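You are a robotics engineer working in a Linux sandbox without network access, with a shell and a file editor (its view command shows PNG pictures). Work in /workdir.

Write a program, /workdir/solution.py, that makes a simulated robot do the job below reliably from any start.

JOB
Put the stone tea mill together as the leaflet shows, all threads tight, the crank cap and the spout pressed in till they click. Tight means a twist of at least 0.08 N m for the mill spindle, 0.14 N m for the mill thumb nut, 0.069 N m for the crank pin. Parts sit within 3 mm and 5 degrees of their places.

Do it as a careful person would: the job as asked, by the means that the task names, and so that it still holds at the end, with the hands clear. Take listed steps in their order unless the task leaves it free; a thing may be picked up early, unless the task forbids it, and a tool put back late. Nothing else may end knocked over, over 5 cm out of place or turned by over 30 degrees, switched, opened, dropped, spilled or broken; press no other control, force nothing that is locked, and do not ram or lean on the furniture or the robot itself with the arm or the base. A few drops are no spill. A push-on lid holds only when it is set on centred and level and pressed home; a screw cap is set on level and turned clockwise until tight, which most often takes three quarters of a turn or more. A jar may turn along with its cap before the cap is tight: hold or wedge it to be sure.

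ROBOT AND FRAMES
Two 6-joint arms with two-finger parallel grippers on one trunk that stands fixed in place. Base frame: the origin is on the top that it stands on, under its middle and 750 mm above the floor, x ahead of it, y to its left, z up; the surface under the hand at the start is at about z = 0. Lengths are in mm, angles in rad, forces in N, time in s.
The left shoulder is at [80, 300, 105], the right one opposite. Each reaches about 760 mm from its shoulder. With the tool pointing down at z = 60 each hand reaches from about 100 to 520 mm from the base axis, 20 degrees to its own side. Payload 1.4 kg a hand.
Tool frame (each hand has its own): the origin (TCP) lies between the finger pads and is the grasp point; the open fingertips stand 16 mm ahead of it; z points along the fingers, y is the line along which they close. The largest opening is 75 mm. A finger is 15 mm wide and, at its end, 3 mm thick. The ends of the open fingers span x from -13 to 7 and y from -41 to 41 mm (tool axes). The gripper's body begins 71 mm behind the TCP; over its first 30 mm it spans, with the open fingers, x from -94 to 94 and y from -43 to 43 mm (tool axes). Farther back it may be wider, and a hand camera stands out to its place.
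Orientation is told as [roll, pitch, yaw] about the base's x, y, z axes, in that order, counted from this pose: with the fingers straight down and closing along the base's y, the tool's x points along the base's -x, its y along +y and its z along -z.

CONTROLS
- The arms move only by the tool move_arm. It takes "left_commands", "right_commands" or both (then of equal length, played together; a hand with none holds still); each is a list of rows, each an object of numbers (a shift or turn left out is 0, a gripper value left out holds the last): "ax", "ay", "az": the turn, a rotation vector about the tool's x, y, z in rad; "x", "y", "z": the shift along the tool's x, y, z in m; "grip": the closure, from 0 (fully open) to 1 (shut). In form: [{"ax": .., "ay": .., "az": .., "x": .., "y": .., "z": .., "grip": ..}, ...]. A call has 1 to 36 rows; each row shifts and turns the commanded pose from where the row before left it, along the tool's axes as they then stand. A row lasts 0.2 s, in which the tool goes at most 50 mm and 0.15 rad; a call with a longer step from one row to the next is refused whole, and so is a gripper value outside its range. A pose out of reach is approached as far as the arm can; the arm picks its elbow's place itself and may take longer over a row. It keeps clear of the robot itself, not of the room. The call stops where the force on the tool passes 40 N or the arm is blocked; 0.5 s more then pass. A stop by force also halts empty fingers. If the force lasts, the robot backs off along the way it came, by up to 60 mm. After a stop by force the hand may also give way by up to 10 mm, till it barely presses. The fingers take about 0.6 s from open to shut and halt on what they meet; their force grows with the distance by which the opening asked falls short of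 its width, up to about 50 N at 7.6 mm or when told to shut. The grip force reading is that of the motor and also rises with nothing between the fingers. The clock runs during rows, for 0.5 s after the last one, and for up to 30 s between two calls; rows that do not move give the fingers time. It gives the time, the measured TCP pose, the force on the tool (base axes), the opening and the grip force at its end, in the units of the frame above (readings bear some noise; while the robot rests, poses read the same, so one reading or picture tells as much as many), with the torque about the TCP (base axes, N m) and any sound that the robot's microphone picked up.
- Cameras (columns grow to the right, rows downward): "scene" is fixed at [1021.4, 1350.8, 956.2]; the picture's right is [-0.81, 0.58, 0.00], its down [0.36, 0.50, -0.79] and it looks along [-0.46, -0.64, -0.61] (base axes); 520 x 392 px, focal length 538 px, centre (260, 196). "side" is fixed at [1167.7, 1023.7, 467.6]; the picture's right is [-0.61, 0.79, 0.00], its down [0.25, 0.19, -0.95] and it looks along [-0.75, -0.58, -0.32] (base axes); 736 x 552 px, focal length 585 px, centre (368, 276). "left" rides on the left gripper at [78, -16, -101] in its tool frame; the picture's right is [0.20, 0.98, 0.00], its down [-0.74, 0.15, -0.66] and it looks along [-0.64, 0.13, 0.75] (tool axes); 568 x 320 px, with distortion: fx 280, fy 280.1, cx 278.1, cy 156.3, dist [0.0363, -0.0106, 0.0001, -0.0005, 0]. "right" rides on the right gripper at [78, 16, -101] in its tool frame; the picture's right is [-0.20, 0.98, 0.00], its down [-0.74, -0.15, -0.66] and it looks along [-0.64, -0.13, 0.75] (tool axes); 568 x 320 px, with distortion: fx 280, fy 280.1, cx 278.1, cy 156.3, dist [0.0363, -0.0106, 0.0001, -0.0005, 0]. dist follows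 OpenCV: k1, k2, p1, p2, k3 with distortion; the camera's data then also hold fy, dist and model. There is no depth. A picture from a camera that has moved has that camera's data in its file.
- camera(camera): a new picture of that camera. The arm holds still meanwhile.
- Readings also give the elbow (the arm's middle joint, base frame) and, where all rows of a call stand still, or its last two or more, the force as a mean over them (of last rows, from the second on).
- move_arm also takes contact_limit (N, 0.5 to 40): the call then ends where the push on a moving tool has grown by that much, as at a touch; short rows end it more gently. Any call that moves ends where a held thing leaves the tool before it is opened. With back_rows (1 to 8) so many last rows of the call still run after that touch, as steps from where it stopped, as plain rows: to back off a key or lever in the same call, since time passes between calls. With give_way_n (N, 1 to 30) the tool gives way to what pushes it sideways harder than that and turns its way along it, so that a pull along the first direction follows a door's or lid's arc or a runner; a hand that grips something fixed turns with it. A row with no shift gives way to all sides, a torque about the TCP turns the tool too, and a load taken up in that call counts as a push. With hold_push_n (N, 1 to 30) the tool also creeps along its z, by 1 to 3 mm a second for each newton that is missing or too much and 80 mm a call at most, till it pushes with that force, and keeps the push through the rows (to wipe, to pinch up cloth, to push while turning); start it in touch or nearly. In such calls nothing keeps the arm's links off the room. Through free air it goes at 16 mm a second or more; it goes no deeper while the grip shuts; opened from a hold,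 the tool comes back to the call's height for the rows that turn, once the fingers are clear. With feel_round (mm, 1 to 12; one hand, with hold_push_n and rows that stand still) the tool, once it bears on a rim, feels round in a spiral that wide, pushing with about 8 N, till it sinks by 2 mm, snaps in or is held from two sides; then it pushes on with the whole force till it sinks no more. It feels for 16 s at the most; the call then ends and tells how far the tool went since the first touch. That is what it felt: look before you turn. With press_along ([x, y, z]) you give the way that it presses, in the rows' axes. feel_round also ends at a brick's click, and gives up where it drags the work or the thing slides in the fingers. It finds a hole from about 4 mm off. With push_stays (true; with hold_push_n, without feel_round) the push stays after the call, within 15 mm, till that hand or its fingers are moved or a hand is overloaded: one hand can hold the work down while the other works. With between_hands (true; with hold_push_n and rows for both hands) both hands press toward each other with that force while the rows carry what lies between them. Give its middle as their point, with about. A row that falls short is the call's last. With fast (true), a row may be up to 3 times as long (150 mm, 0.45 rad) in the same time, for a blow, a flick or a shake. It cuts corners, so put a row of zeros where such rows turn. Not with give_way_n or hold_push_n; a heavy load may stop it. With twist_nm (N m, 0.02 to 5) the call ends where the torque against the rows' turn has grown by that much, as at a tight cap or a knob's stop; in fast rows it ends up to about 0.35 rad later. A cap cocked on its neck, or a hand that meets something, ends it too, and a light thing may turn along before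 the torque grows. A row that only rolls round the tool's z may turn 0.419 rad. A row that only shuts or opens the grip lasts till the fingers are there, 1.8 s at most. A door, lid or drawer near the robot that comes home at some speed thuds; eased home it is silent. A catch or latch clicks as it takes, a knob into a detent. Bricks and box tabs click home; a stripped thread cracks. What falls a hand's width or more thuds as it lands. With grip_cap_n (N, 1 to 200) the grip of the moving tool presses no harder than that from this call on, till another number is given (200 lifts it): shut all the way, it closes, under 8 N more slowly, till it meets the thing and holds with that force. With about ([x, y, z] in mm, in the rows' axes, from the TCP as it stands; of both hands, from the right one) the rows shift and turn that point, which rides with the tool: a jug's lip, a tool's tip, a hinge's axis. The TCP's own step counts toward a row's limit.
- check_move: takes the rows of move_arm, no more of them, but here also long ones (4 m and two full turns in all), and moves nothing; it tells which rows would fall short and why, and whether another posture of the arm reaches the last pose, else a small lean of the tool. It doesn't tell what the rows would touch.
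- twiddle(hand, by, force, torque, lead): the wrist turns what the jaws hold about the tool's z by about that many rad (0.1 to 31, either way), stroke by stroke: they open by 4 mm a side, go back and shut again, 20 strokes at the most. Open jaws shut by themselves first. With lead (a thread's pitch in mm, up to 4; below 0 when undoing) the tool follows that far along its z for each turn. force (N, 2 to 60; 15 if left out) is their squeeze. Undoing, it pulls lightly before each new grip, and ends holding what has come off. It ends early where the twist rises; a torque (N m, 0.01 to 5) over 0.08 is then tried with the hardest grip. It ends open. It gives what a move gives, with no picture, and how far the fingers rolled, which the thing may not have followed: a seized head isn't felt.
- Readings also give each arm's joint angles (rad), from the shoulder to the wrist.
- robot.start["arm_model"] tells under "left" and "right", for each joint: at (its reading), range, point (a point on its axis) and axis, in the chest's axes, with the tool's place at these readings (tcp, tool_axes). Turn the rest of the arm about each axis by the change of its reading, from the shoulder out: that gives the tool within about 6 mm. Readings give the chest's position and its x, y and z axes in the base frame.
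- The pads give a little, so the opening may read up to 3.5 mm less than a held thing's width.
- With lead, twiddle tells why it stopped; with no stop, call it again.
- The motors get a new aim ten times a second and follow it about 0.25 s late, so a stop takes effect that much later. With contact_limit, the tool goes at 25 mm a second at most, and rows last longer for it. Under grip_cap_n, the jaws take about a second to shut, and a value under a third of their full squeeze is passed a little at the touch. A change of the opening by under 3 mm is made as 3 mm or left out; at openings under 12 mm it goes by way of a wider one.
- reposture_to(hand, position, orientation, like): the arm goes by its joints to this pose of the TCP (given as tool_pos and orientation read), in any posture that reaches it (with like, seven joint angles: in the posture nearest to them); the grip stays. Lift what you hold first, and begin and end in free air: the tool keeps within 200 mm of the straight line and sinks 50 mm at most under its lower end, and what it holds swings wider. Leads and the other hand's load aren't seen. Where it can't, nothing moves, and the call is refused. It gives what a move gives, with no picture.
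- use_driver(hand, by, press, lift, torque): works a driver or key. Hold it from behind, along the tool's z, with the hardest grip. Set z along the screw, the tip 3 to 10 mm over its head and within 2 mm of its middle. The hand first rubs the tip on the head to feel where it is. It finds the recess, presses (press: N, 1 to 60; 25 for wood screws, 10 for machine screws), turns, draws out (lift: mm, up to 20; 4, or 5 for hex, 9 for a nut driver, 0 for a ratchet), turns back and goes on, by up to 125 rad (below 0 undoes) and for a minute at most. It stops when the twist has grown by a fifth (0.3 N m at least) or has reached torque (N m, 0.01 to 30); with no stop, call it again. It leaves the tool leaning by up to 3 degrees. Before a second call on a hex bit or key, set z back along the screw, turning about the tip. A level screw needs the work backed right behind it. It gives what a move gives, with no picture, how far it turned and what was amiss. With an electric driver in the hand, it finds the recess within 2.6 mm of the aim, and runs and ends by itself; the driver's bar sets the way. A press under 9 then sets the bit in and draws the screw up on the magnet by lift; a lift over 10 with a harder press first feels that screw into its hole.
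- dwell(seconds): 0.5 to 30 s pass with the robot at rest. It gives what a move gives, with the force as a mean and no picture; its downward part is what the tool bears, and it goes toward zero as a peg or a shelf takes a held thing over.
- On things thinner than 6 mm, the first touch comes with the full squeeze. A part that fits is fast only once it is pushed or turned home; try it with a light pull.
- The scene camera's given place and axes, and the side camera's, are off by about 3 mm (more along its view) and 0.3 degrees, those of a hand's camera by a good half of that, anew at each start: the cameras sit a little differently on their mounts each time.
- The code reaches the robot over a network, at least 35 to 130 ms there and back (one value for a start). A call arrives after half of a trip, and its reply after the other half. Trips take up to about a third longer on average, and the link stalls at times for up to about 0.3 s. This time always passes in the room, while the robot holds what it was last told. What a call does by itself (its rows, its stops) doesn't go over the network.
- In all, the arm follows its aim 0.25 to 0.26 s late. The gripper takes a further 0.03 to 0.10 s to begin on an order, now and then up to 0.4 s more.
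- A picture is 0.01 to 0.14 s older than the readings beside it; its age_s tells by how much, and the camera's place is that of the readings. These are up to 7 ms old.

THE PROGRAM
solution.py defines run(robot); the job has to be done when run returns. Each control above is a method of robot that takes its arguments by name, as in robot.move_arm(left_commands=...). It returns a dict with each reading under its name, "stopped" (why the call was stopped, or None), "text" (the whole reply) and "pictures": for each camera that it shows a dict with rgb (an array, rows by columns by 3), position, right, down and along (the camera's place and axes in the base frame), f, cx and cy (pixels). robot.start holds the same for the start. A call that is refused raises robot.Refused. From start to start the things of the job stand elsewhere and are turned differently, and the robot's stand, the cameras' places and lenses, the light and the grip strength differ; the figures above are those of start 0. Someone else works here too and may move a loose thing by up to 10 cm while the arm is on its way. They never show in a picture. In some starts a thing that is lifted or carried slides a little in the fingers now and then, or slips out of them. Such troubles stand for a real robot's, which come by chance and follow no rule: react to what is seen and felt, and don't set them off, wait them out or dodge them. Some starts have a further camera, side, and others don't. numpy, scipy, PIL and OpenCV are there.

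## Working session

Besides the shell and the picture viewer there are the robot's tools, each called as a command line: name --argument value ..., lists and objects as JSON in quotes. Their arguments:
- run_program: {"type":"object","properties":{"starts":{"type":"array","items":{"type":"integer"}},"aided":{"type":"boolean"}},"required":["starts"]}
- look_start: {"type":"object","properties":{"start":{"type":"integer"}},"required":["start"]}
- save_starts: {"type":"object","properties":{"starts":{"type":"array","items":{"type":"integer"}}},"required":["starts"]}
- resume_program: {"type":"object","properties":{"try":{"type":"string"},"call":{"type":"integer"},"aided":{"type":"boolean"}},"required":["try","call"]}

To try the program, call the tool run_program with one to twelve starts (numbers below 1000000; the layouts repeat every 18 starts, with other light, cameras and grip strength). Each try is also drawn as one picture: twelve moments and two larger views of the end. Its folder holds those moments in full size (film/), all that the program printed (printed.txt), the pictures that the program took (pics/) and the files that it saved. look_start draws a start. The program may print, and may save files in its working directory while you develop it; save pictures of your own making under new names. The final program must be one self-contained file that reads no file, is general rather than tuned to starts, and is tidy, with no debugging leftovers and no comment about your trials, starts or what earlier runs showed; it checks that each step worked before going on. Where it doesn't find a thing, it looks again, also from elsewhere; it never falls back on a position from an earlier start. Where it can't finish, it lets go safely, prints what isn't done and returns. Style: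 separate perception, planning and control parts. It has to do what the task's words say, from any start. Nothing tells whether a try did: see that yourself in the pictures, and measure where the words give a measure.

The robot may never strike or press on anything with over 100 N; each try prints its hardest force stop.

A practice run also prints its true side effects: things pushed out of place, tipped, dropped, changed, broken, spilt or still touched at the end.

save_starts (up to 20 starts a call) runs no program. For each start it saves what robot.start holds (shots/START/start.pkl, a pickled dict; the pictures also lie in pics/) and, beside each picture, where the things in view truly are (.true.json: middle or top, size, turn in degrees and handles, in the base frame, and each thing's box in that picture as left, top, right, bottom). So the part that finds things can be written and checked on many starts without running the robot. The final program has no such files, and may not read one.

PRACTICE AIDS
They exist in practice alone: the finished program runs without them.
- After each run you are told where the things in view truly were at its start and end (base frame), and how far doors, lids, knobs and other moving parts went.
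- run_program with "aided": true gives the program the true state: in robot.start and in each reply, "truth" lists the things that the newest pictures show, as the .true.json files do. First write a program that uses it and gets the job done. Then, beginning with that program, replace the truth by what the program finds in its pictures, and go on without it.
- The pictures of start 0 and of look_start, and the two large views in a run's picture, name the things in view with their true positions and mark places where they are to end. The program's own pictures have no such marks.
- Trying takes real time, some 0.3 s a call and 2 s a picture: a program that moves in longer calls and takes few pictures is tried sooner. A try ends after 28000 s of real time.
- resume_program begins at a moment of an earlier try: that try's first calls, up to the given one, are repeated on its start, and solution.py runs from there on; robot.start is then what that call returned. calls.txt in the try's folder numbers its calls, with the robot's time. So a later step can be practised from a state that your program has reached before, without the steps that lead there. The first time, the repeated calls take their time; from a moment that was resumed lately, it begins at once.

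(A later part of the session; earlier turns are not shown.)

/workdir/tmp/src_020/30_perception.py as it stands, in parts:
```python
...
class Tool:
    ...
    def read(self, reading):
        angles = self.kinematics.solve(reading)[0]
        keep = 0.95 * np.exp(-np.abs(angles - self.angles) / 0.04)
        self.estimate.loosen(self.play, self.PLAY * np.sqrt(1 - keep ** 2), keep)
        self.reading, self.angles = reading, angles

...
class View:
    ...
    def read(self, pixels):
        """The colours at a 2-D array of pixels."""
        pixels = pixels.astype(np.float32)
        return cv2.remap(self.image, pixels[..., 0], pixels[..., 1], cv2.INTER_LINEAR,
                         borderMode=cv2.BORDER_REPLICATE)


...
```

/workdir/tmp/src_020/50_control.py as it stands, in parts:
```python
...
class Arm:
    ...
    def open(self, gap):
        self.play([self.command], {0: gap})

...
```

View /workdir/tmp/s78.png

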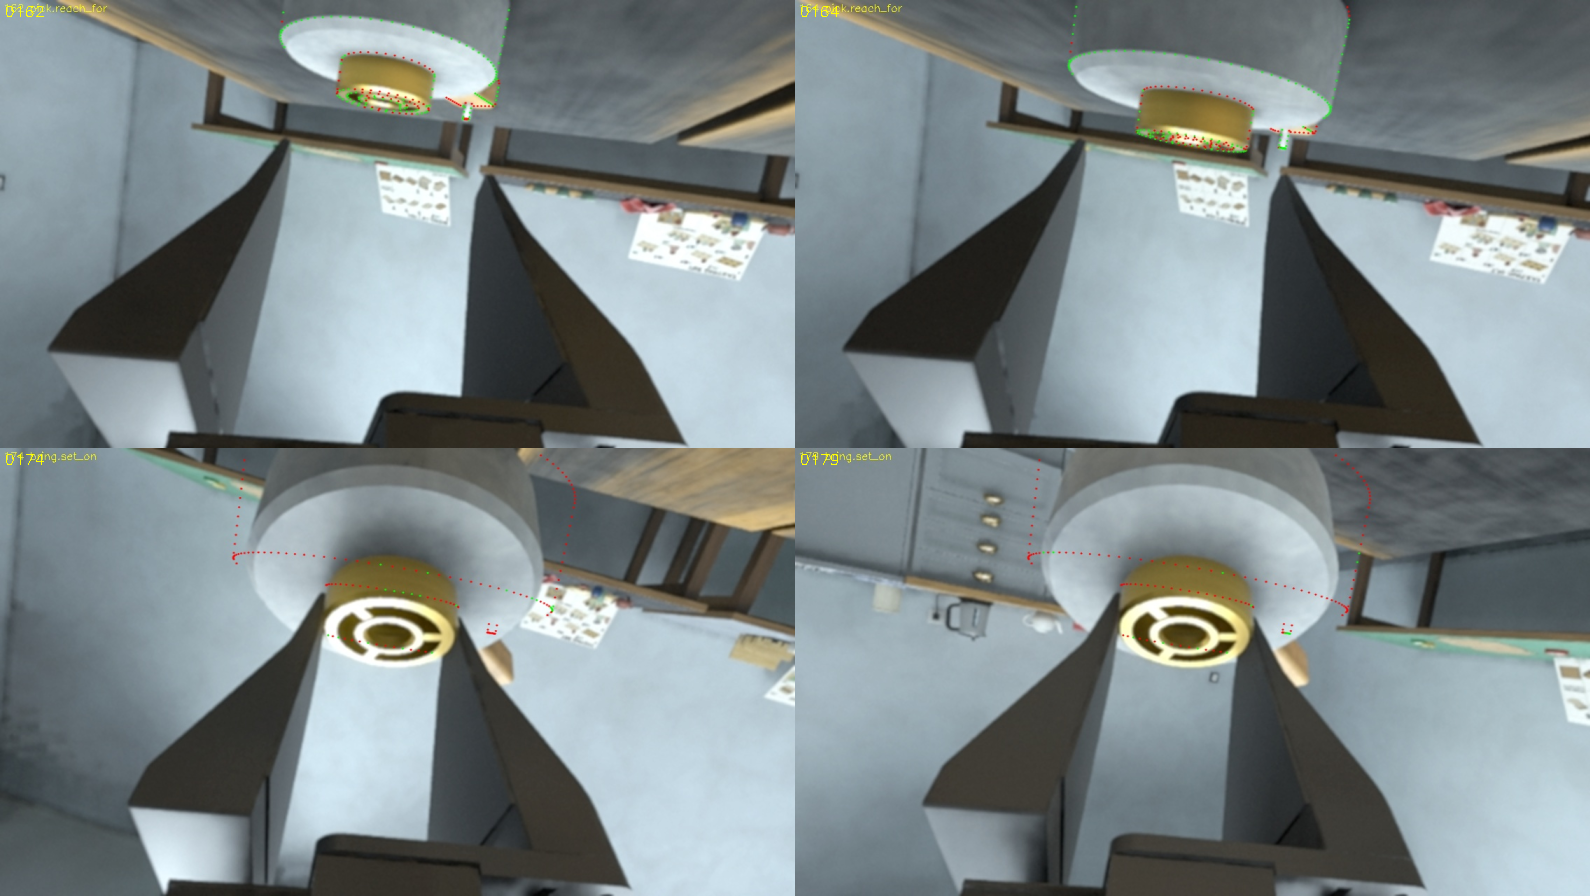

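```bash
cd /workdir; cat > tmp/a1.py <<'E'
import glob,re,numpy as np
rows=[]
for f in sorted(glob.glob('runs/01[4589]_start*/log.txt')):
    t=open(f).read()
    m=re.search(r'===== 2 runner stone(.*?)(===== 3|\Z)',t,re.S)
    if not m: continue
    for l in m.group(1).split('\n'):
        if 'pick.lift' in l or 'lift.go' in l or 'recover.lift' in l:
            q=re.search(r' ([lr]) (\S+)\s+n(\d+)\s+p\(([^)]*)\) lag\(([^)]*)\)',l)
            if not q: continue
            p=np.array(eval(q.group(4)));lag=np.array(eval(q.group(5)))
            r=np.hypot(p[0]-60,p[1]-(300 if q.group(1)=='l' else -300))
            rows.append((r,f[5:16],q.group(2),p[2],np.linalg.norm(lag),'blocked' in l))
for r in sorted(rows)[-40:]: print('%.0f %s %s z%.0f lag%.0f %s'%r)
E
python3 tmp/a1.py; grep -h "blocked" runs/01[4589]_start*/log.txt | cut -c1-200 | head -30
```

```text
543 015_start57 pick.lift z68 lag34 False
544 019_start75 lift.go z88 lag43 False
545 019_start75 pick.lift z65 lag43 False
548 014_start39 pick.lift z67 lag43 False
549 014_start39 lift.go z93 lag40 False
560 015_start57 pick.lift z87 lag13 False
575 019_start75 lift.go z88 lag42 False
576 019_start75 pick.lift z66 lag42 False
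590 015_start59 pick.lift z66 lag44 False
591 019_start75 pick.lift z98 lag6 False
592 015_start59 lift.go z91 lag42 False
593 019_start77 pick.lift z66 lag44 False
594 019_start77 lift.go z90 lag44 False
595 014_start41 pick.lift z67 lag44 False
595 014_start41 lift.go z88 lag44 False
600 015_start59 lift.go z87 lag51 False
600 015_start59 pick.lift z63 lag50 False
609 019_start76 lift.go z85 lag58 False
610 014_start40 pick.lift z66 lag54 False
611 015_start58 pick.lift z62 lag57 False
611 019_start76 pick.lift z63 lag54 False
611 014_start40 lift.go z86 lag56 False
614 015_start58 lift.go z86 lag58 False
619 015_start53 lift.go z82 lag56 False
619 018_start71 lift.go z88 lag53 False
620 015_start53 pick.lift z67 lag50 False
621 018_start71 pick.lift z66 lag53 False
624 014_start45 pick.lift z62 lag55 False
628 014_start45 lift.go z92 lag52 False
631 019_start81 lift.go z95 lag52 False
631 019_start81 pick.lift z63 lag59 False
631 018_start63 pick.lift z63 lag54 False
632 019_start78 recover.lift z51 lag79 True
634 018_start63 lift.go z89 lag53 False
638 019_start78 lift.go z50 lag103 True
650 014_start42 lift.go z82 lag68 False
653 014_start42 pick.lift z66 lag63 False
653 018_start60 pick.lift z58 lag69 False
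654 018_start60 lift.go z82 lag73 False
655 019_start78 pick.lift z65 lag64 False
 779 1157.3 l let_go.open          n1  p(318,724,69) lag(77.7,105.5,108.5) F(0,-0,1) Tz-0.04 g36.0/0 stopped in row 1 (left hand): the arm was blocked (hand on something outside); the commanded pose i
   in recover: the left arm stopped in row 1 (left hand): the arm was blocked (hand on something outside); the commanded pose is now the measured one
1066 1633.6 l let_go.open          n1  p(269,756,101) lag(16.4,136.7,142.5) F(-2,-2,1) Tz0.01 g36.0/0 stopped in row 1 (left hand): the arm was blocked (hand on something outside); the commanded pose 
   in recover: the left arm stopped in row 1 (left hand): the arm was blocked (hand on something outside); the commanded pose is now the measured one
 169  318.2 l lift.go              n2  p(457,799,50) lag(-20.7,-26.8,-97.5) F(-0,-1,-3) Tz-0.04 g42.2/55 stopped in row 2 (left hand): the arm was blocked; the commanded pose is now the measured one 
TROUBLE runner stone | the left arm stopped in row 2 (left hand): the arm was blocked; the commanded pose is now the measured one | call 169 in inner.bring.pick.lift.go
 171  322.8 l recover.lift         n12 p(455,793,51) lag(-15.4,-23.7,-74.1) F(-0,0,-3) Tz0.01 g42.2/55 stopped in row 12 (left hand): the arm was blocked; the commanded pose is now the measured one 
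   in recover: the left arm stopped in row 12 (left hand): the arm was blocked; the commanded pose is now the measured one
```

```bash
cd /workdir; cat src/30_perception.py
```

```text
# ======================================================================================================
# Perception
# ======================================================================================================

class Filter:
    """One Gaussian over all that is uncertain: the arms' errors, the cameras' mounts, the things' poses."""

    def __init__(self):
        self.mean, self.cov = np.zeros(0), np.zeros((0, 0))

    def add(self, sigmas):
        block = slice(len(self.mean), len(self.mean) + len(sigmas))
        self.mean, self.cov = np.pad(self.mean, (0, len(sigmas))), np.pad(self.cov, (0, len(sigmas)))
        self.renew(block, sigmas)
        return block

    def renew(self, block, sigmas, rows=None):
        """Start a block anew, as the given combination of the present errors plus noise."""
        rows = np.zeros((len(sigmas), len(self.mean))) if rows is None else rows
        shared = rows @ self.cov
        self.mean[block] = 0
        self.cov[block, :], self.cov[:, block] = shared, shared.T
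        self.cov[block, block] = shared @ rows.T + np.diag(np.square(sigmas))

    def loosen(self, block, sigmas, keep=1.0):
        """Let a block fade by the factor keep and take on noise."""
        keep = np.broadcast_to(keep, len(sigmas))
        self.mean[block] *= keep
        self.cov[block, :] *= keep[:, None]
        self.cov[:, block] *= keep
        self.cov[block, block] += np.diag(np.square(sigmas))


def spread(across, along, tilt, yaw):
    """The sigmas of a pose's six errors."""
    return np.array([across, across, along, tilt, tilt, yaw], float)


class Frame:
    """Something with an uncertain pose, which rides on its parent (None: the table)."""

    def __init__(self, estimate):
        self.estimate, self.block = estimate, estimate.add(np.zeros(6))
        self.parent, self.nominal = None, None

    @property
    def local(self):
        return self.nominal @ nudge(self.estimate.mean[self.block])

    @property
    def pose(self):
        return self.local if self.parent is None else self.parent.pose @ self.local

    def slopes(self):
        """How the pose moves with each entry of the filter, as twists about the base's origin."""
        rows = np.zeros((6, len(self.estimate.mean))) if self.parent is None else self.parent.slopes()
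        rows[:, self.block] += adjoint(self.pose)
        return rows

    def put(self, parent, local, sigmas):
        self.parent, self.nominal = parent, rigid(local)
        self.estimate.renew(self.block, sigmas)

    def hand_to(self, parent, sigmas):
        """Ride on another parent from now on, keeping what is known."""
        here, rows = self.pose, self.slopes() - (0 if parent is None else parent.slopes())
        self.parent, self.nominal = parent, rigid(here if parent is None else inverse(parent.pose) @ here)
        self.estimate.renew(self.block, sigmas, adjoint(inverse(here)) @ rows)

    def loosen(self, sigmas, about=None, twist=None):
        """Allow for a chance move, and make a guessed one, along the own axes or those of a frame given in
        the parent's."""
        about = np.eye(4) if about is None else inverse(self.local) @ about
        root = adjoint(about) * sigmas
        self.estimate.cov[self.block, self.block] += root @ root.T
        if twist is not None:
            self.nominal = rigid(self.local @ about @ nudge(twist) @ inverse(about))
            self.estimate.mean[self.block] = 0

    def rides_on(self, other):
        """Whether it rides on another frame, or on any of a class of them."""
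        return (other in (self.parent, type(self.parent))
                or isinstance(self.parent, Frame) and self.parent.rides_on(other))


class Thing(Frame):
    """A rigid thing. One that is lost keeps its last pose, as an obstacle, until it is found again. Its haunts
    are the places on other things that are made for it, as pairs of a thing and a pose on it. Its rests are the
    ways in which it can lie on the origin, the upright one first. Its anchor is where a hand or a peg last had it."""

    LOST, SIGHTED, SURE = range(3)

    def __init__(self, estimate, name, shape):
        super().__init__(estimate)
        self.name, self.shape, self.trust = name, shape, Thing.LOST
        self.anchor, self.haunts = None, []
        self.corners = np.vstack([solid.corners for solid in shape])
        self.middle, self.size = ball_round(self.corners)
        self.outline = self.corners[ConvexHull(self.corners).vertices]
        self.rests = [np.eye(4)] + [laid(self.corners, np.array(fall) * DEG) for fall in FALLS.get(name, ())[1:]]

    @property
    def known(self):
        return self.nominal is not None and (not isinstance(self.parent, Thing) or self.parent.known)

    @property
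    def lost(self):
        return self.trust == Thing.LOST or isinstance(self.parent, Thing) and self.parent.lost

    @property
    def rest(self):
        return max(self.rests, key=lambda rest: rest[2, :3] @ self.pose[2, :3])

    @property
    def fallen(self):
        return self.rest is not self.rests[0]

    def put(self, parent, local, sigmas):
        if isinstance(self.parent, Tool):
            self.anchor = self.pose[:3, 3]
        super().put(parent, local, sigmas)

    def nearness(self, places):
        """How plausible (0 to 1) each place is for it, seeing where its anchor is."""
        return 1 if self.anchor is None else 1 / (1 + (((places - self.anchor)[..., :2] / 250) ** 2).sum(-1) ** 2)

    def patch(self, rest):
        """The colour, the middle and the radius of the patch by which it is spotted when it lies in this way."""
        colour, middle, radius = PATCHES[self.name]
        return (colour, middle, radius) if rest is self.rests[0] else (FALLS[self.name][0], self.middle, radius)

    def looks(self, rest):
        """The shape that it shows when it lies in this way."""
        return self.shape if rest is self.rests[0] else LYING_LOOKS.get(self.name, self.shape)

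    def stir(self, across, along=0.0, yaw=0.0, swing=0.0):
        """Allow for a chance move on what it lies on, after a guessed swing about the vertical."""
        level = shift(*carry(self.local @ inverse(self.rest), (0, 0, 0)))
        self.loosen(spread(across, along, 0, yaw * (self.name in TURNED or self.fallen)), level, np.r_[[0] * 5, swing])

    def lay(self, frame, across, yaw):
        """Take it to lie at about this pose, by itself."""
        self.put(None, frame, spread(0.3, 0.3, 0.002, 0))
        self.stir(across, 0, yaw)

    def distance(self, points):
        """How far each point lies outside the thing."""
        local = carry(inverse(self.pose), points)
        return np.min([solid.distance(local) for solid in self.shape], 0)


class Tool:
    """Where a hand truly is: its reading, put right by the joints' offsets, sag and play, and the stand."""

    PLAY = np.array([0.002, 0.0015, 0.0015, 0.0015, 0.002, 0.003])
    parent = None

    def __init__(self, estimate, kinematics, reading):
        self.estimate, self.kinematics = estimate, kinematics
        self.stand = estimate.add(spread(5, 5, 0.008, 0.008))
        self.joints = estimate.add([0.03] * 6 + [0.02] * 3 + [0.006] * 3)
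        self.play = estimate.add(self.PLAY)
        self.reading, self.angles = reading, kinematics.solve(reading)[0]
        self.load = 0.0

    def read(self, reading):
        angles = self.kinematics.solve(reading)[0]
        keep = 0.95 * np.exp(-np.abs(angles - self.angles) / 0.04)
        self.estimate.loosen(self.play, self.PLAY * np.sqrt(1 - keep ** 2), keep)
        self.reading, self.angles = reading, angles

    def _layout(self, angles):
        """The joints' twists, and how each joint's error follows from the filter's entries."""
        tool, points, axes = self.kinematics.forward(angles)
        levers = np.cross(tool[:3, 3] - points, -UP)
        sag = np.diag((levers * axes).sum(1) / 400)[:, 1:4]
        return tool, np.c_[np.cross(points, axes), axes].T, np.c_[np.eye(6), sag, sag * self.load]

    def _error(self, angles):
        tool, _, mix = self._layout(angles)
        mean = self.estimate.mean
        bent = self.kinematics.forward(angles + mix @ mean[self.joints] + mean[self.play])[0]
        base = shift(*self.kinematics.base)
        return base @ nudge(mean[self.stand]) @ inverse(base) @ bent @ inverse(tool)

    @property
    def pose(self):
        return self._error(self.angles) @ self.reading

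    def slopes(self):
        _, twists, mix = self._layout(self.angles)
        rows = np.zeros((6, len(self.estimate.mean)))
        rows[:, self.stand] = adjoint(shift(*self.kinematics.base))
        rows[:, self.joints], rows[:, self.play] = twists @ mix, twists
        return rows

    def angles_for(self, true_poses):
        """The true joint angles for many poses, and by how much their readings stay within the ranges."""
        mean, base = self.estimate.mean, shift(*self.kinematics.base)
        angles, stretch = self.kinematics.solve(base @ nudge(-mean[self.stand]) @ inverse(base) @ true_poses)
        readings = angles - mean[self.joints][:6] - np.r_[0, 0.7 * mean[self.joints][6:9], 0, 0]
        return angles, np.minimum(stretch, self.kinematics.margin(readings))

    def reading_for(self, true_pose, rounds=3):
        """What the readings will be when the hand is truly at this pose."""
        reading = true_pose
        for _ in range(rounds):
            reading = inverse(self._error(self.kinematics.solve(reading)[0])) @ true_pose
        return reading


def picture_pose(picture):
    axes = np.array([picture["right"], picture["down"], picture["along"]], float).T
    return pose(Rotation.from_matrix(axes).as_matrix(), picture["position"])


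class View:
    """A picture with its lens, the camera's frame and the hand in front of it, if any."""

    def __init__(self, picture, camera, hand=None):
        self.rgb = picture["rgb"]
        self.image = cv2.GaussianBlur(self.rgb.astype(np.float32), (0, 0), 0.7)
        self.size = np.array(self.rgb.shape[1::-1])
        self.focal = np.array([picture["f"], picture.get("fy", picture["f"])], float)
        self.centre = np.array([picture["cx"], picture["cy"]]) - 0.5
        self.lens = np.array(picture.get("dist", np.zeros(5)), float)
        self.camera, self.hand = camera, hand
        self._gradients = {}

    @cached_property
    def clear(self):
        """Which pixels the hand leaves free."""
        pixels = np.mgrid[2:self.size[1]:4, 2:self.size[0]:4][::-1]
        hidden = np.zeros(pixels.shape[1:], np.uint8)
        if self.hand:
            mount = self.camera.local
            rays = self.rays(pixels.reshape(2, -1).T) @ mount[:3, :3].T
            hidden[:] = np.isfinite(cast([(self.hand, np.eye(4))], mount[:3, 3], rays)[0]).reshape(hidden.shape)
        return cv2.resize(cv2.dilate(hidden, np.ones((3, 3))), tuple(self.size), interpolation=cv2.INTER_NEAREST) == 0

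    def pixels(self, camera, points):
        """Where points of the room show, with the camera at this pose."""
        return self.project((points - camera[:3, 3]) @ camera[:3, :3])

    def covers(self, camera, points, margin=3):
        """Which points of the room lie in the picture and not behind the hand."""
        pixels = self.pixels(camera, points)
        x, y = np.moveaxis(pixels.clip(0, self.size - 1).astype(int), -1, 0)
        return ((points - camera[:3, 3]) @ camera[:3, 2] > 50) & self.inside(pixels, margin) & self.clear[y, x]

    def sharpness(self, camera, points):
        """How many pixels a level millimetre spans at each point, with the camera at this pose; 0 where unseen."""
        rays = points - camera[:3, 3]
        length = np.linalg.norm(rays, axis=1)
        steepness = np.maximum(-rays[:, 2] / length - 0.3, 0) / 0.7
        return self.focal[0] / length * np.sqrt(steepness) * self.covers(camera, points, 22)

    def gradients(self, level):
        """The colour gradients along x and y of the picture halved so many times."""
        if level not in self._gradients:
            image = self.image
            for _ in range(level):
                image = cv2.pyrDown(image)
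            self._gradients[level] = [cv2.Sobel(image, cv2.CV_32F, *order, scale=1 / 8) for order in ((1, 0), (0, 1))]
        return self._gradients[level]

    def project(self, points):
        """The pixels of points given in the camera's frame."""
        x, y = np.moveaxis(points[..., :2] / np.maximum(points[..., 2:], 1.0), -1, 0)
        k1, k2, p1, p2, k3 = self.lens
        r2 = np.minimum(x * x + y * y, 2.5)
        gain = 1 + r2 * (k1 + r2 * (k2 + r2 * k3))
        bent = x * gain + 2 * p1 * x * y + p2 * (r2 + 2 * x * x), y * gain + p1 * (r2 + 2 * y * y) + 2 * p2 * x * y
        return np.stack(bent, -1) * self.focal + self.centre

    def rays(self, pixels):
        """The directions of pixels in the camera's frame."""
        matrix = np.array([[self.focal[0], 0, self.centre[0]], [0, self.focal[1], self.centre[1]], [0, 0, 1]])
        flat = cv2.undistortPoints(np.array(pixels, float).reshape(-1, 1, 2), matrix, self.lens)[:, 0]
        return np.c_[flat, np.ones(len(flat))]

    def inside(self, pixels, margin=3):
        return ((pixels > margin) & (pixels < self.size - 1 - margin)).all(-1)

    def read(self, pixels):
        """The colours at a 2-D array of pixels."""
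        pixels = pixels.astype(np.float32)
        return cv2.remap(self.image, pixels[..., 0], pixels[..., 1], cv2.INTER_LINEAR,
                         borderMode=cv2.BORDER_REPLICATE)


def cast(bodies, eye, rays):
    """For each ray: how far it gets among the (shape, pose) bodies, the colour it meets and the body's number."""
    reach, owner = np.full(len(rays), np.inf), np.full(len(rays), -1)
    colour, squares = np.tile(np.array(TABLE, float), (len(rays), 1)), (rays ** 2).sum(1)
    for number, (shape, frame) in enumerate(bodies):
        local_eye, local_rays = carry(inverse(frame), eye), rays @ frame[:3, :3]
        for solid in shape:
            apart = solid.middle - local_eye
            near = np.flatnonzero(apart @ apart - (local_rays @ apart) ** 2 / squares < solid.size ** 2)
            if len(near):
                t, met = solid.hit(local_eye, local_rays[near])
                nearer = t < reach[near]
                near = near[nearer]
                reach[near], colour[near], owner[near] = t[nearer], met[nearer], number
    return reach, colour, owner


class Edges:
    """The points at which a shape should show edges in a view, and the step in colour expected at each."""

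    def __init__(self, view, camera, shape, frame, bodies, mask=None, spacing=5.0):
        """bodies holds all that stands in the view, the shape too; mask is a body that only hides."""
        eye, to_camera = camera[:3, 3], inverse(camera)
        step = spacing * max(np.linalg.norm(frame[:3, 3] - eye), 100) / view.focal[0]
        step = min(step, max(step / 2, max(solid.size for solid in shape) / 10))
        local_eye = carry(inverse(frame), eye)
        curves = [(*curve, solid.shiny) for solid in shape for curve in solid.curves(local_eye, step)]
        counts = [len(curve[0]) for curve in curves]
        points = carry(frame, np.vstack([curve[0] for curve in curves]))
        seen = carry(to_camera, points)
        pixels = view.project(seen)
        index = np.flatnonzero((seen[:, 2] > 20) & view.inside(pixels))
        points, pixels = points[index], pixels[index]
        tangents = np.vstack([curve[1] for curve in curves])[index] @ frame[:3, :3].T

        rays = points - eye
        length = np.linalg.norm(rays, axis=1, keepdims=True)
        across = unit(np.cross(rays, tangents))
        aside = across * 1.2 * length / view.focal[0]
        bodies = bodies + ([mask] if mask else [])
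        reach, colour, owner = cast(bodies, eye, np.vstack([rays, rays + aside, rays - aside]))
        reach, colour, owner = reach.reshape(3, -1), np.sqrt(colour).reshape(3, -1, 3), owner.reshape(3, -1)
        change = colour[1] - colour[2]
        good = (reach[0] > 1 - 2 / length[:, 0]) & (np.linalg.norm(change, axis=1) > 1)
        if mask:
            good &= (owner != len(bodies) - 1).all(0)

        normals = unit(view.project(carry(to_camera, points + 0.5 * tangents)) - pixels) @ [[0, 1], [-1, 0]]
        scale = ((view.project(carry(to_camera, points + 0.1 * across)) - pixels) * normals).sum(1)[:, None] / 0.1
        pull = across * np.abs(scale)
        self.points, self.pixels, self.normals = points[good], pixels[good], (normals * np.sign(scale))[good]
        self.slopes = np.c_[pull, np.cross(points, pull)][good]
        self.change = unit(change)[good]
        self.curve = np.repeat(np.arange(len(curves)), counts)[index][good]
        shiny = np.repeat([curve[2] for curve in curves], counts)[index]
        self.doubt = np.maximum(0.5 * shiny, 0.25 * (owner[1] != owner[2]))[good]

    def __len__(self):
        return len(self.pixels)

    def measure(self, view, sigma, offset=(0, 0)):
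        """How far along its normal each edge truly lies, and how clearly it shows (0 to 1)."""
        half = np.ceil(min(2.5 * sigma + 1, 10))
        steps = np.arange(-half - 1, half + 1.01, 0.5)
        line = (self.pixels + offset)[:, None] + steps[:, None] * self.normals[:, None]
        along = (self.normals @ [[0, 1], [-1, 0]])[:, None]
        colours = sum(view.read(line + a * along) for a in (-1.2, 0, 1.2)) / 3
        change = colours[:, 2:] - colours[:, :-2]
        agreed, size = np.einsum("nmc,nc->nm", change, self.change), np.linalg.norm(change, axis=2)
        strength = np.maximum(np.where(agreed > 0, (agreed + size) / 2, 0), size * self.doubt[:, None])
        before, middle, after = strength[:, :-2], strength[:, 1:-1], strength[:, 2:]
        peaks = np.where((middle > before) & (middle >= after) & (middle > 3), middle, 0)
        places = steps[2:-2] + 0.25 * (before - after) / np.minimum(before - 2 * middle + after, -1e-6) * (peaks > 0)
        best = np.arange(len(self)), (np.tanh(peaks / 25) / (1 + (places / (2 * sigma)) ** 2)).argmax(1)
        return places[best], np.tanh(peaks[best] / 15)

    def matched(self, view):
        """Which edges show where they are drawn."""
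        misses, clarity = self.measure(view, 0.45)
        return (clarity > 0) & (np.abs(misses) < 0.9)

    def hold(self, matched, moves):
        """The share of matched edges among those that tell against a move, for the mix of moves (columns of
        twists) for which it is least. A mere line or a ring says nothing of a slide or a turn along itself."""
        slopes = self.slopes @ moves / np.linalg.norm(self.slopes[:, :3], axis=1, keepdims=True)
        whole = slopes.T @ slopes + 0.5 * np.eye(slopes.shape[1])
        return np.linalg.eigvals(np.linalg.solve(whole, slopes[matched].T @ slopes[matched])).real.min()

    def information(self, misses, weights):
        """The normal equations for the shape's twist; each curve may lie a little off as a whole."""
        weighted = self.slopes * weights[:, None]
        matrix, vector = weighted.T @ self.slopes, weighted.T @ misses
        for curve in np.unique(self.curve):
            own = self.curve == curve
            total, slope = weights[own].sum() + 1 / 0.25 ** 2, weighted[own].sum(0)
            matrix -= np.outer(slope, slope) / total
            vector -= slope * (weights[own] @ misses[own]) / total
        return matrix, vector

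    def scores(self, view, radius, most=120, level=0):
        """How well the edges match the (halved) picture at each shift of up to radius of its pixels."""
        gradients = view.gradients(level)
        total = np.zeros((2 * radius + 1, 2 * radius + 1), np.float32)
        chosen = np.linspace(0, len(self) - 1, min(most, len(self))).astype(int)
        for i in chosen:
            low = np.round(self.pixels[i] / 2 ** level).astype(int) - radius
            (x0, y0), (x1, y1) = np.maximum(low, 0), np.minimum(low + 2 * radius + 1, gradients[0].shape[1::-1])
            gx, gy = (g[y0:y1, x0:x1] @ self.change[i].astype(np.float32) for g in gradients)
            nx, ny = self.normals[i].tolist()
            across = nx * gx + ny * gy
            strength = np.maximum(across, -self.doubt[i] * across) - np.abs(ny * gx - nx * gy)
            total[y0 - low[1]:y1 - low[1], x0 - low[0]:x1 - low[0]] += np.tanh(np.maximum(strength, 0) / 8)
        return total / len(chosen)


class Scene:
    """The things on the table, and their fitting to pictures."""

    FLOOR = spread(0.1, 0.1, 0.002, 0.002)

    def __init__(self):
        self.estimate = Filter()
        self.things = {name: Thing(self.estimate, name, shape) for name, shape in SHAPES.items()}
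        self["crank"].put(self["runner stone"], np.eye(4), np.zeros(6))
        for name, place in PEGS.items():
            self[name].haunts.append((self["peg board"], shift(*place)))
            self[name].put(*self[name].haunts[0], spread(0.4, 0.1, 0.005, 0))
        for name in ("crank", *PEGS):
            self[name].trust = Thing.SURE

    def __getitem__(self, name):
        return self.things[name]

    @property
    def known(self):
        return [thing for thing in self.things.values() if thing.known]

    @property
    def found(self):
        return [thing for thing in self.things.values() if not thing.lost]

    def family(self, thing):
        """A thing and all that rides on it."""
        return [thing] + [other for other in self.things.values() if other.rides_on(thing) and other.trust]

    @property
    def state(self):
        frames = [(thing, thing.parent, thing.nominal, thing.trust) for thing in self.things.values()]
        return self.estimate.mean.copy(), self.estimate.cov.copy(), frames

    @state.setter
    def state(self, state):
        self.estimate.mean, self.estimate.cov = state[0].copy(), state[1].copy()
        for thing, *values in state[2]:
            thing.parent, thing.nominal, thing.trust = values

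    def in_view(self, view):
        to_camera, things = inverse(view.camera.pose), []
        slopes = view.size / 2 / view.focal
        for thing in self.found:
            seen = carry(to_camera @ thing.pose, thing.middle)
            if np.all(np.abs(seen[:2]) - slopes * seen[2] < thing.size * np.hypot(1, slopes)):
                things.append(thing)
        return things

    def open_to(self, eye, points, but=(), tolerance=25):
        """Which points no thing hides from the eye."""
        rays = points - eye
        reach = cast([(thing.shape, thing.pose) for thing in self.found if thing not in but], eye, rays)[0]
        return reach > 1 - tolerance / np.linalg.norm(rays, axis=1)

    def ground(self, places):
        """The height of what lies at each place, and which thing that is (None: the table)."""
        eye, things = 1e5 * UP, [thing for thing in self.found if not thing.rides_on(Tool)]
        reach, _, owner = cast([(thing.shape, thing.pose) for thing in things], eye, places * (1, 1, 0) - eye)
        return eye[2] * (1 - np.minimum(reach, 1)), [(things + [None])[number] for number in owner]

    def edges(self, view, things, spacing=5.0):
        camera = view.camera.pose
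        bodies = {thing: (thing.looks(thing.rest), thing.pose) for thing in self.in_view(view) + things}
        mask = view.hand and (view.hand, view.camera.parent.pose)
        return {thing: Edges(view, camera, *bodies[thing], list(bodies.values()), mask, spacing) for thing in things}

    def observe(self, view, things, least=0.4, near=False):
        """Fit things to a picture. Return the share of matched edges of those that showed enough of them;
        the estimate takes in only the things whose share is at least as asked. near: they lie within a few
        pixels of where they are drawn."""
        estimate, shares = self.estimate, {}
        prior = estimate.mean.copy()
        edges = {thing: e for thing, e in self.edges(view, things).items() if len(e) >= 12}
        starts = {thing: (np.zeros(2), 2.5) if near else self._first_guess(view, thing, e)
                  for thing, e in edges.items()}
        while edges:
            cov, found = self._fit(view, edges, starts, prior)
            shares.update(found)
            worst = min(found, key=found.get)
            if found[worst] >= least:
                estimate.cov = cov
                break
            estimate.mean = prior.copy()
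            del edges[worst]
        return shares

    def choose(self, view, things, guesses, least):
        """Fit things as they are, and unless that fits well also after each guess at how they moved. A fit's
        share is lessened by its guess's handicap and by how unlikely a shift it took. Keep the best fit if its
        share is at least as asked, and return that share; 1 if the picture doesn't show them."""
        before = best = self.state
        top, block = 0.0, things[0].block
        for handicap, guess in [(0, None), *guesses]:
            if top + handicap < 0.9:
                if guess:
                    guess()
                mean, cov, _ = self.state
                share = np.mean(list(self.observe(view, things, 0).values()) or [0 if guess else 1])
                moved = (self.estimate.mean - mean)[block]
                share -= handicap + 0.02 * np.clip(moved @ np.linalg.pinv(cov[block, block], 1e-9) @ moved - 4, 0, 12)
                if share > top:
                    top, best = share, self.state
                self.state = before
        if top >= least:
            self.state = best
        return top

    def _first_guess(self, view, thing, edges):
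        """A thing's likely shift in the picture, and how many pixels its edges may be off from there."""
        slopes = edges.slopes @ (thing.slopes() - view.camera.slopes())
        sigma = np.sqrt(np.percentile(((slopes @ self.estimate.cov) * slopes).sum(1), 85))
        if sigma < 2:
            return np.zeros(2), max(sigma, 0.8)
        radius = int(min(3 * sigma, 70))
        scores = cv2.GaussianBlur(edges.scores(view, radius), (0, 0), 1.0 if sigma < 8 else 1.5)
        grid = np.mgrid[-radius:radius + 1, -radius:radius + 1]
        scores *= 1 - 0.02 * (grid ** 2).sum(0) / sigma ** 2
        best = np.unravel_index(scores.argmax(), scores.shape)
        return np.array(best[::-1], float) - radius, min(1 + sigma / 5, 3.0)

    def _fit(self, view, edges, starts, prior):
        """An iterated Kalman update. It moves the mean and returns the new covariance and the shares."""
        estimate, things = self.estimate, list(edges)
        rounds = 6 if max(sigma for _, sigma in starts.values()) > 1.5 else 4
        for step in range(rounds):
            edges = self.edges(view, things) if step else edges
            size, shares = 6 * len(things), {}
            matrix, floor, vector = np.zeros((size, size)), np.zeros((size, size)), np.zeros(size)
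            for number, thing in enumerate(things):
                offset, sigma = starts[thing]
                offset, sigma = offset * (step == 0), sigma * (0.45 / sigma) ** (step / (rounds - 1))
                if len(edges[thing]) < 6:
                    shares[thing] = 0.0
                    continue
                misses, clarity = edges[thing].measure(view, sigma, offset)
                weights = clarity / (sigma ** 2 + misses ** 2)
                own = slice(6 * number, 6 * number + 6)
                matrix[own, own], vector[own] = edges[thing].information(misses + edges[thing].normals @ offset,
                                                                         weights)
                root = adjoint(thing.pose) * self.FLOOR
                floor[own, own] = root @ root.T
                shares[thing] = float(np.mean((clarity > 0) & (np.abs(misses) < 0.9)))
            camera = view.camera.slopes()
            rows = np.vstack([thing.slopes() - camera for thing in things])
            shared = estimate.cov @ rows.T
            gain = shared @ np.linalg.inv(np.eye(size) + matrix @ (rows @ shared + floor))
            estimate.mean = prior + gain @ (vector + matrix @ rows @ (estimate.mean - prior))
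        cov = estimate.cov - gain @ matrix @ shared.T
        return (cov + cov.T) / 2, shares
```

```bash
cd /workdir; cat dev/harness.py; cat dev/full.py; cat build.sh; ls dev; cat dev/ed.py
```

```text
"""dev harness: logging, overlays, state saving around lib.Job"""
from dv import *
import lib,traceback,copy
class Spy:
    def __init__(s,r,n=0): s.r=r; s.start=r.start; s.Refused=r.Refused; s.truth={}; s.n=n; s.t=r.start['t']; s.note(r.start)
    def note(s,rep):
        s.t=rep.get('t',s.t)
        for t in rep.get('truth') or []: s.truth[t['name']]=t
    def __getattr__(s,n):
        f=getattr(s.r,n)
        def call(**kw):
            s.n+=1; rep=f(**kw); s.note(rep)
            if n=='check_move' and 'fall short' in rep['text']: log('   CHECK',rep['text'][:300].replace('\n',' | '))
            return rep
        return call
LOG=None; G={}
def log(*a,show=False):
    global LOG
    if LOG is None: LOG=open('log.txt','a')
    print(*a,file=LOG,flush=True)
    if show: print(*a)
def caller(depth=2):
    names=[f.name for f in traceback.extract_stack()[:-depth] if f.filename.endswith('lib.py') and f.name not in('play','attempt','fit','run','work')]
    return '.'.join(names[-2:])
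def f1(v,n=1): return '('+','.join('%.*f'%(n,x) for x in v)+')'
_attempt=Arm.attempt
def attempt(a,commands,gaps=None,**o):
    why=_attempt(a,commands,gaps,**o); r=a.reply; job=G['job']; lag=a.tool.reading[:3,3]-commands[-1][:3,3]
    extra=[l for l in r['text'].split('\n') if not re.match(r'(t|left_[\w ]+|right_[\w ]+|chest \w+):|(left|right) joints allow',l) and l.strip() and not l.startswith('stops so far') and not l.startswith('stopped in')]
    rel=''
    st=G.get('step')
    if st and job.scene[st.name].known and job.scene[st.host].known:
        th=job.scene[st.name]; D=inverse(job.planner.seat(st))@th.pose
        if th.parent is a.tool and np.abs(D[:2,3]).max()<20: rel=' rel'+f1(D[:3,3])+f1(D[:2,2]/DEG)
    log('%4d %6.1f %s %-20s n%-2d p%s lag%s F%s Tz%.2f g%.1f/%.0f%s %s %s'%(a.robot.n,r['t'],a.side[0],caller(),len(commands),f1(a.pose[:3,3],0),f1(lag),f1(a.sense('ft_force'),0),a.sense('ft_torque')[2],a.gap,a.sense('gripper_force'),rel,why or '',' | '.join(extra)[:260]))
    return why
Arm.attempt=attempt
_observe=Scene.observe
def observe(sc,view,things,least=.4,near=False):
    if G.get('quiet'): return _observe(sc,view,things,least,near)
    P={t:t.pose for t in things}; C=view.camera.pose
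    sh=_observe(sc,view,things,least,near); n=G['job'].robot.n
    if things and things[0].name=='fingers':
        if sh and min(sh.values())<.55: log('        fingers',short(sh))
        return sh
    moved=' '.join('%s%s'%(t.name.split()[-1],f1((t.pose-P[t])[:3,3])) for t in things if np.abs((t.pose-P[t])[:3,3]).max()>1.5)
    if sh: log('%4d        look %-16s cam%s %s %s'%(n,caller(),f1((view.camera.pose-C)[:3,3]),short(sh),moved))
    return sh
Scene.observe=observe
_choose=Scene.choose
def choose(sc,view,things,guesses,least):
    P=things[0].pose; G['quiet']=True; count=[0]
    def counted(g):
        def f(): count[0]+=1; g()
        return f
    try: top=_choose(sc,view,things,[(h,counted(g)) for h,g in guesses],least)
    finally: G['quiet']=False
    D=things[0].pose
    log('%4d        need %s=%.2f guesses %d moved %s %.1fdeg'%(G['job'].robot.n,things[0].name.split()[-1],top,count[0],f1((D-P)[:3,3]),separation(P,D)[1]/DEG)); return top
Scene.choose=choose
_view=Arm.view
def view(a):
    v=_view(a); keep(v); return v
Arm.view=view
def keep(v):
    job=G['job']; G['view']=v
    if G.get('dump',True): os.makedirs('d',exist_ok=True); pickle.dump((job.scene,v.camera,v.hand,v.rgb,v.focal,v.centre,v.lens),open(f'd/{job.robot.n:04d}.pkl','wb'))
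def draw(v,label):
    job=G['job']; os.makedirs('v',exist_ok=True)
    cv2.imwrite(f'v/{job.robot.n:04d}.jpg',overlay(job.scene,v,job.scene.in_view(v) or [job.mill][:job.mill.known],label=f'{job.robot.n} {label}'))
_look=Skills.look
def look(job,arm,*needed):
    try: return _look(job,arm,*needed)
    finally: draw(G['view'],caller(1))
Skills.look=look
_scan=Finder.scan
def scan(F,v):
    if not v.hand: keep(v)
    t0=time.process_time(); G['quiet']=True
    try: _scan(F,v)
    finally: G['quiet']=False
    log('%4d        scan %s cpu%.1f'%(G['job'].robot.n,' '.join('%s%s%s'%(t.name.split()[-1],'-?!'[0 if t.lost else t.trust],'' if t.lost or t.parent else '%.2f(%.0f,%.0f)'%(F.scores.get(t,0),*t.pose[:2,3])) for t in F.scene.things.values() if not(t.parent and t.trust==2)),time.process_time()-t0))
    draw(v,'scan')
Finder.scan=scan
_survey=Skills.survey
def survey(job,wanted):
    try: return _survey(job,wanted)
    except Trouble as e:
        if e.__cause__: log('SURVEY BROKE',''.join(traceback.format_exception(e.__cause__))[-900:],show=True)
        raise
Skills.survey=survey
_doubt=Skills.doubt
def doubt(job,t): log('        DOUBT',t.name); _doubt(job,t)
Skills.doubt=doubt
_recover=Assembly.recover
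def recover(job,st,e):
    if e.__cause__: log(''.join(traceback.format_exception(e.__cause__)))
    log('TROUBLE',st.name,'|',str(e)[:110],'| call',job.robot.n,'in',caller_of(e),show=True); save(job,f't{job.robot.n}')
    try: _recover(job,st,e)
    except Trouble as e2: log('   in recover:',e2,show=True); raise
Assembly.recover=recover
def caller_of(e): return '.'.join(f.name for f in traceback.extract_tb(e.__traceback__) if f.filename.endswith('lib.py') and f.name not in('fit','work','play'))
_fit=Assembly.fit
def fit(job,st):
    again=False; G['step']=st; log('=====',STEPS.index(st),st.name); r=_fit(job,st)
    if not r and not again: report(job,st); save(job,f's{STEPS.index(st)}')
    return r
Assembly.fit=fit
for _n in('transfer','swing','strokes'):
    def wrapped(P,*st,f=getattr(Planner,_n),n=_n):
        t0=time.process_time(); r=f(P,*st)
        log('        plan',n,{'transfer':lambda:'%s cost %.1f stop %s'%(r.arm.side,r.cost,r.stop is not None and f1(r.stop[:2,3],0)),'swing':lambda:'%.0f deg'%(r/DEG),'strokes':lambda:r[0].side+f1(np.array(r[1:])/DEG,0)}[n](),'cpu%.1f'%(time.process_time()-t0)); return r
    setattr(Planner,_n,wrapped)
def start_number(): return int(re.search(r'start(\d+)',os.getcwd()).group(1))
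def save(job,name):
    r=job.robot; job.robot=None; reps=[a.reply for a in job.arms]
    for a in job.arms: a.robot=None; a.reply={k:v for k,v in a.reply.items() if k!='pictures'}
    pickle.dump((r.n,job),open(f'{name}.state','wb'))
    job.robot=r
    for a,rep in zip(job.arms,reps): a.robot=r; a.reply=rep
    log('SAVED',name,'call',r.n,'t',r.t)
def load(robot,path):
    n,job=pickle.load(open(path,'rb')); job.robot=Spy(robot,n)
    for a in job.arms: a.robot=job.robot
    G['job']=job; return job
def fresh(robot):
    job=G['job']=Assembly(Spy(robot)); return job
def report(job,st):
    th=job.scene[st.name]; D=inverse(job.mill.pose)@th.pose
    log('DONE %s call %d t %.0f in mill %s yaw %.0f'%(st.name,job.robot.n,job.robot.t,f1(D[:3,3]),yaw_of(D)/DEG))
def begin(job):
    for arm in job.arms: arm.play(straight(arm.command,rest_pose(arm)))
    job.survey(list(job.scene.things.values())); log('SURVEY t',job.robot.t,show=True)
def ghosts(job):
    init=Room.__init__
    def more(room,scene,*a,**k):
        init(room,scene,*a,**k); M=job.mill.pose
        for n,p in(('runner stone',(0,0,100)),('crank',(0,0,100)),('copper hopper',(0,0,131)),('hopper lid',(0,0,174)),('crank grip',(-80.6,0,136)),('crank cap',(-80.6,0,180))):
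            t=scene[n]; T=M@shift(*p); room.solids.append((t.shape,inverse(T),carry(T,t.middle),t.size))
    Room.__init__=more
_travel=Skills.travel
def travel(job,arm,goal,gap=None,then=None):
    try: return _travel(job,arm,goal,gap,then)
    except Trouble as e:
        if 'clear way' in str(e):
            room=job.planner.room(arm); g=max(gap or 0,arm.gap); job.noway=goal
            log('  NO WAY',arm.side,f1(arm.pose[:3,3],0),'->',f1(goal[:3,3],0),room.judge(np.array([arm.pose,goal]),g,True),'routes',len(list(room.route(goal,g))))
        raise
Skills.travel=travel
import sys; sys.path.insert(0,'/workdir/dev')
from harness import *
def run(robot): fresh(robot).run()
#!/bin/bash
# joins src/ into lib.py (for experiments) ; with "final" also into solution.py
cd /workdir
python3 - "$@" <<'P'
import glob,sys
text='\n\n\n'.join(open(f).read().strip('\n') for f in sorted(glob.glob('src/*.py')))+'\n'
open('dev/lib.py','w').write(text)
if 'final' in sys.argv: open('solution.py','w').write(text)
P
__pycache__
crop.py
dv.py
ed.py
ex.py
fall.py
full.py
geo.py
geo2.py
harness.py
kin.py
lg.sh
lib.py
millmodel.py
mock.py
multi.py
partmodel.py
refine.py
sheet.py
st.sh
xp.py
"""tiny editing helpers"""
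class File:
    def __init__(s,p): s.p='/workdir/'+p; s.t=open(s.p).read()
    def rep(s,a,b,n=1):
        assert s.t.count(a)>=1,('missing',a[:70]); assert n==0 or s.t.count(a)==n,('count',s.t.count(a),a[:70]); s.t=s.t.replace(a,b); return s
    def between(s,a,b,new):
        i=s.t.index(a); j=s.t.index(b,i+len(a)) if b else len(s.t); s.t=s.t[:i]+new+s.t[j:]; return s
    def save(s): open(s.p,'w').write(s.t)
```

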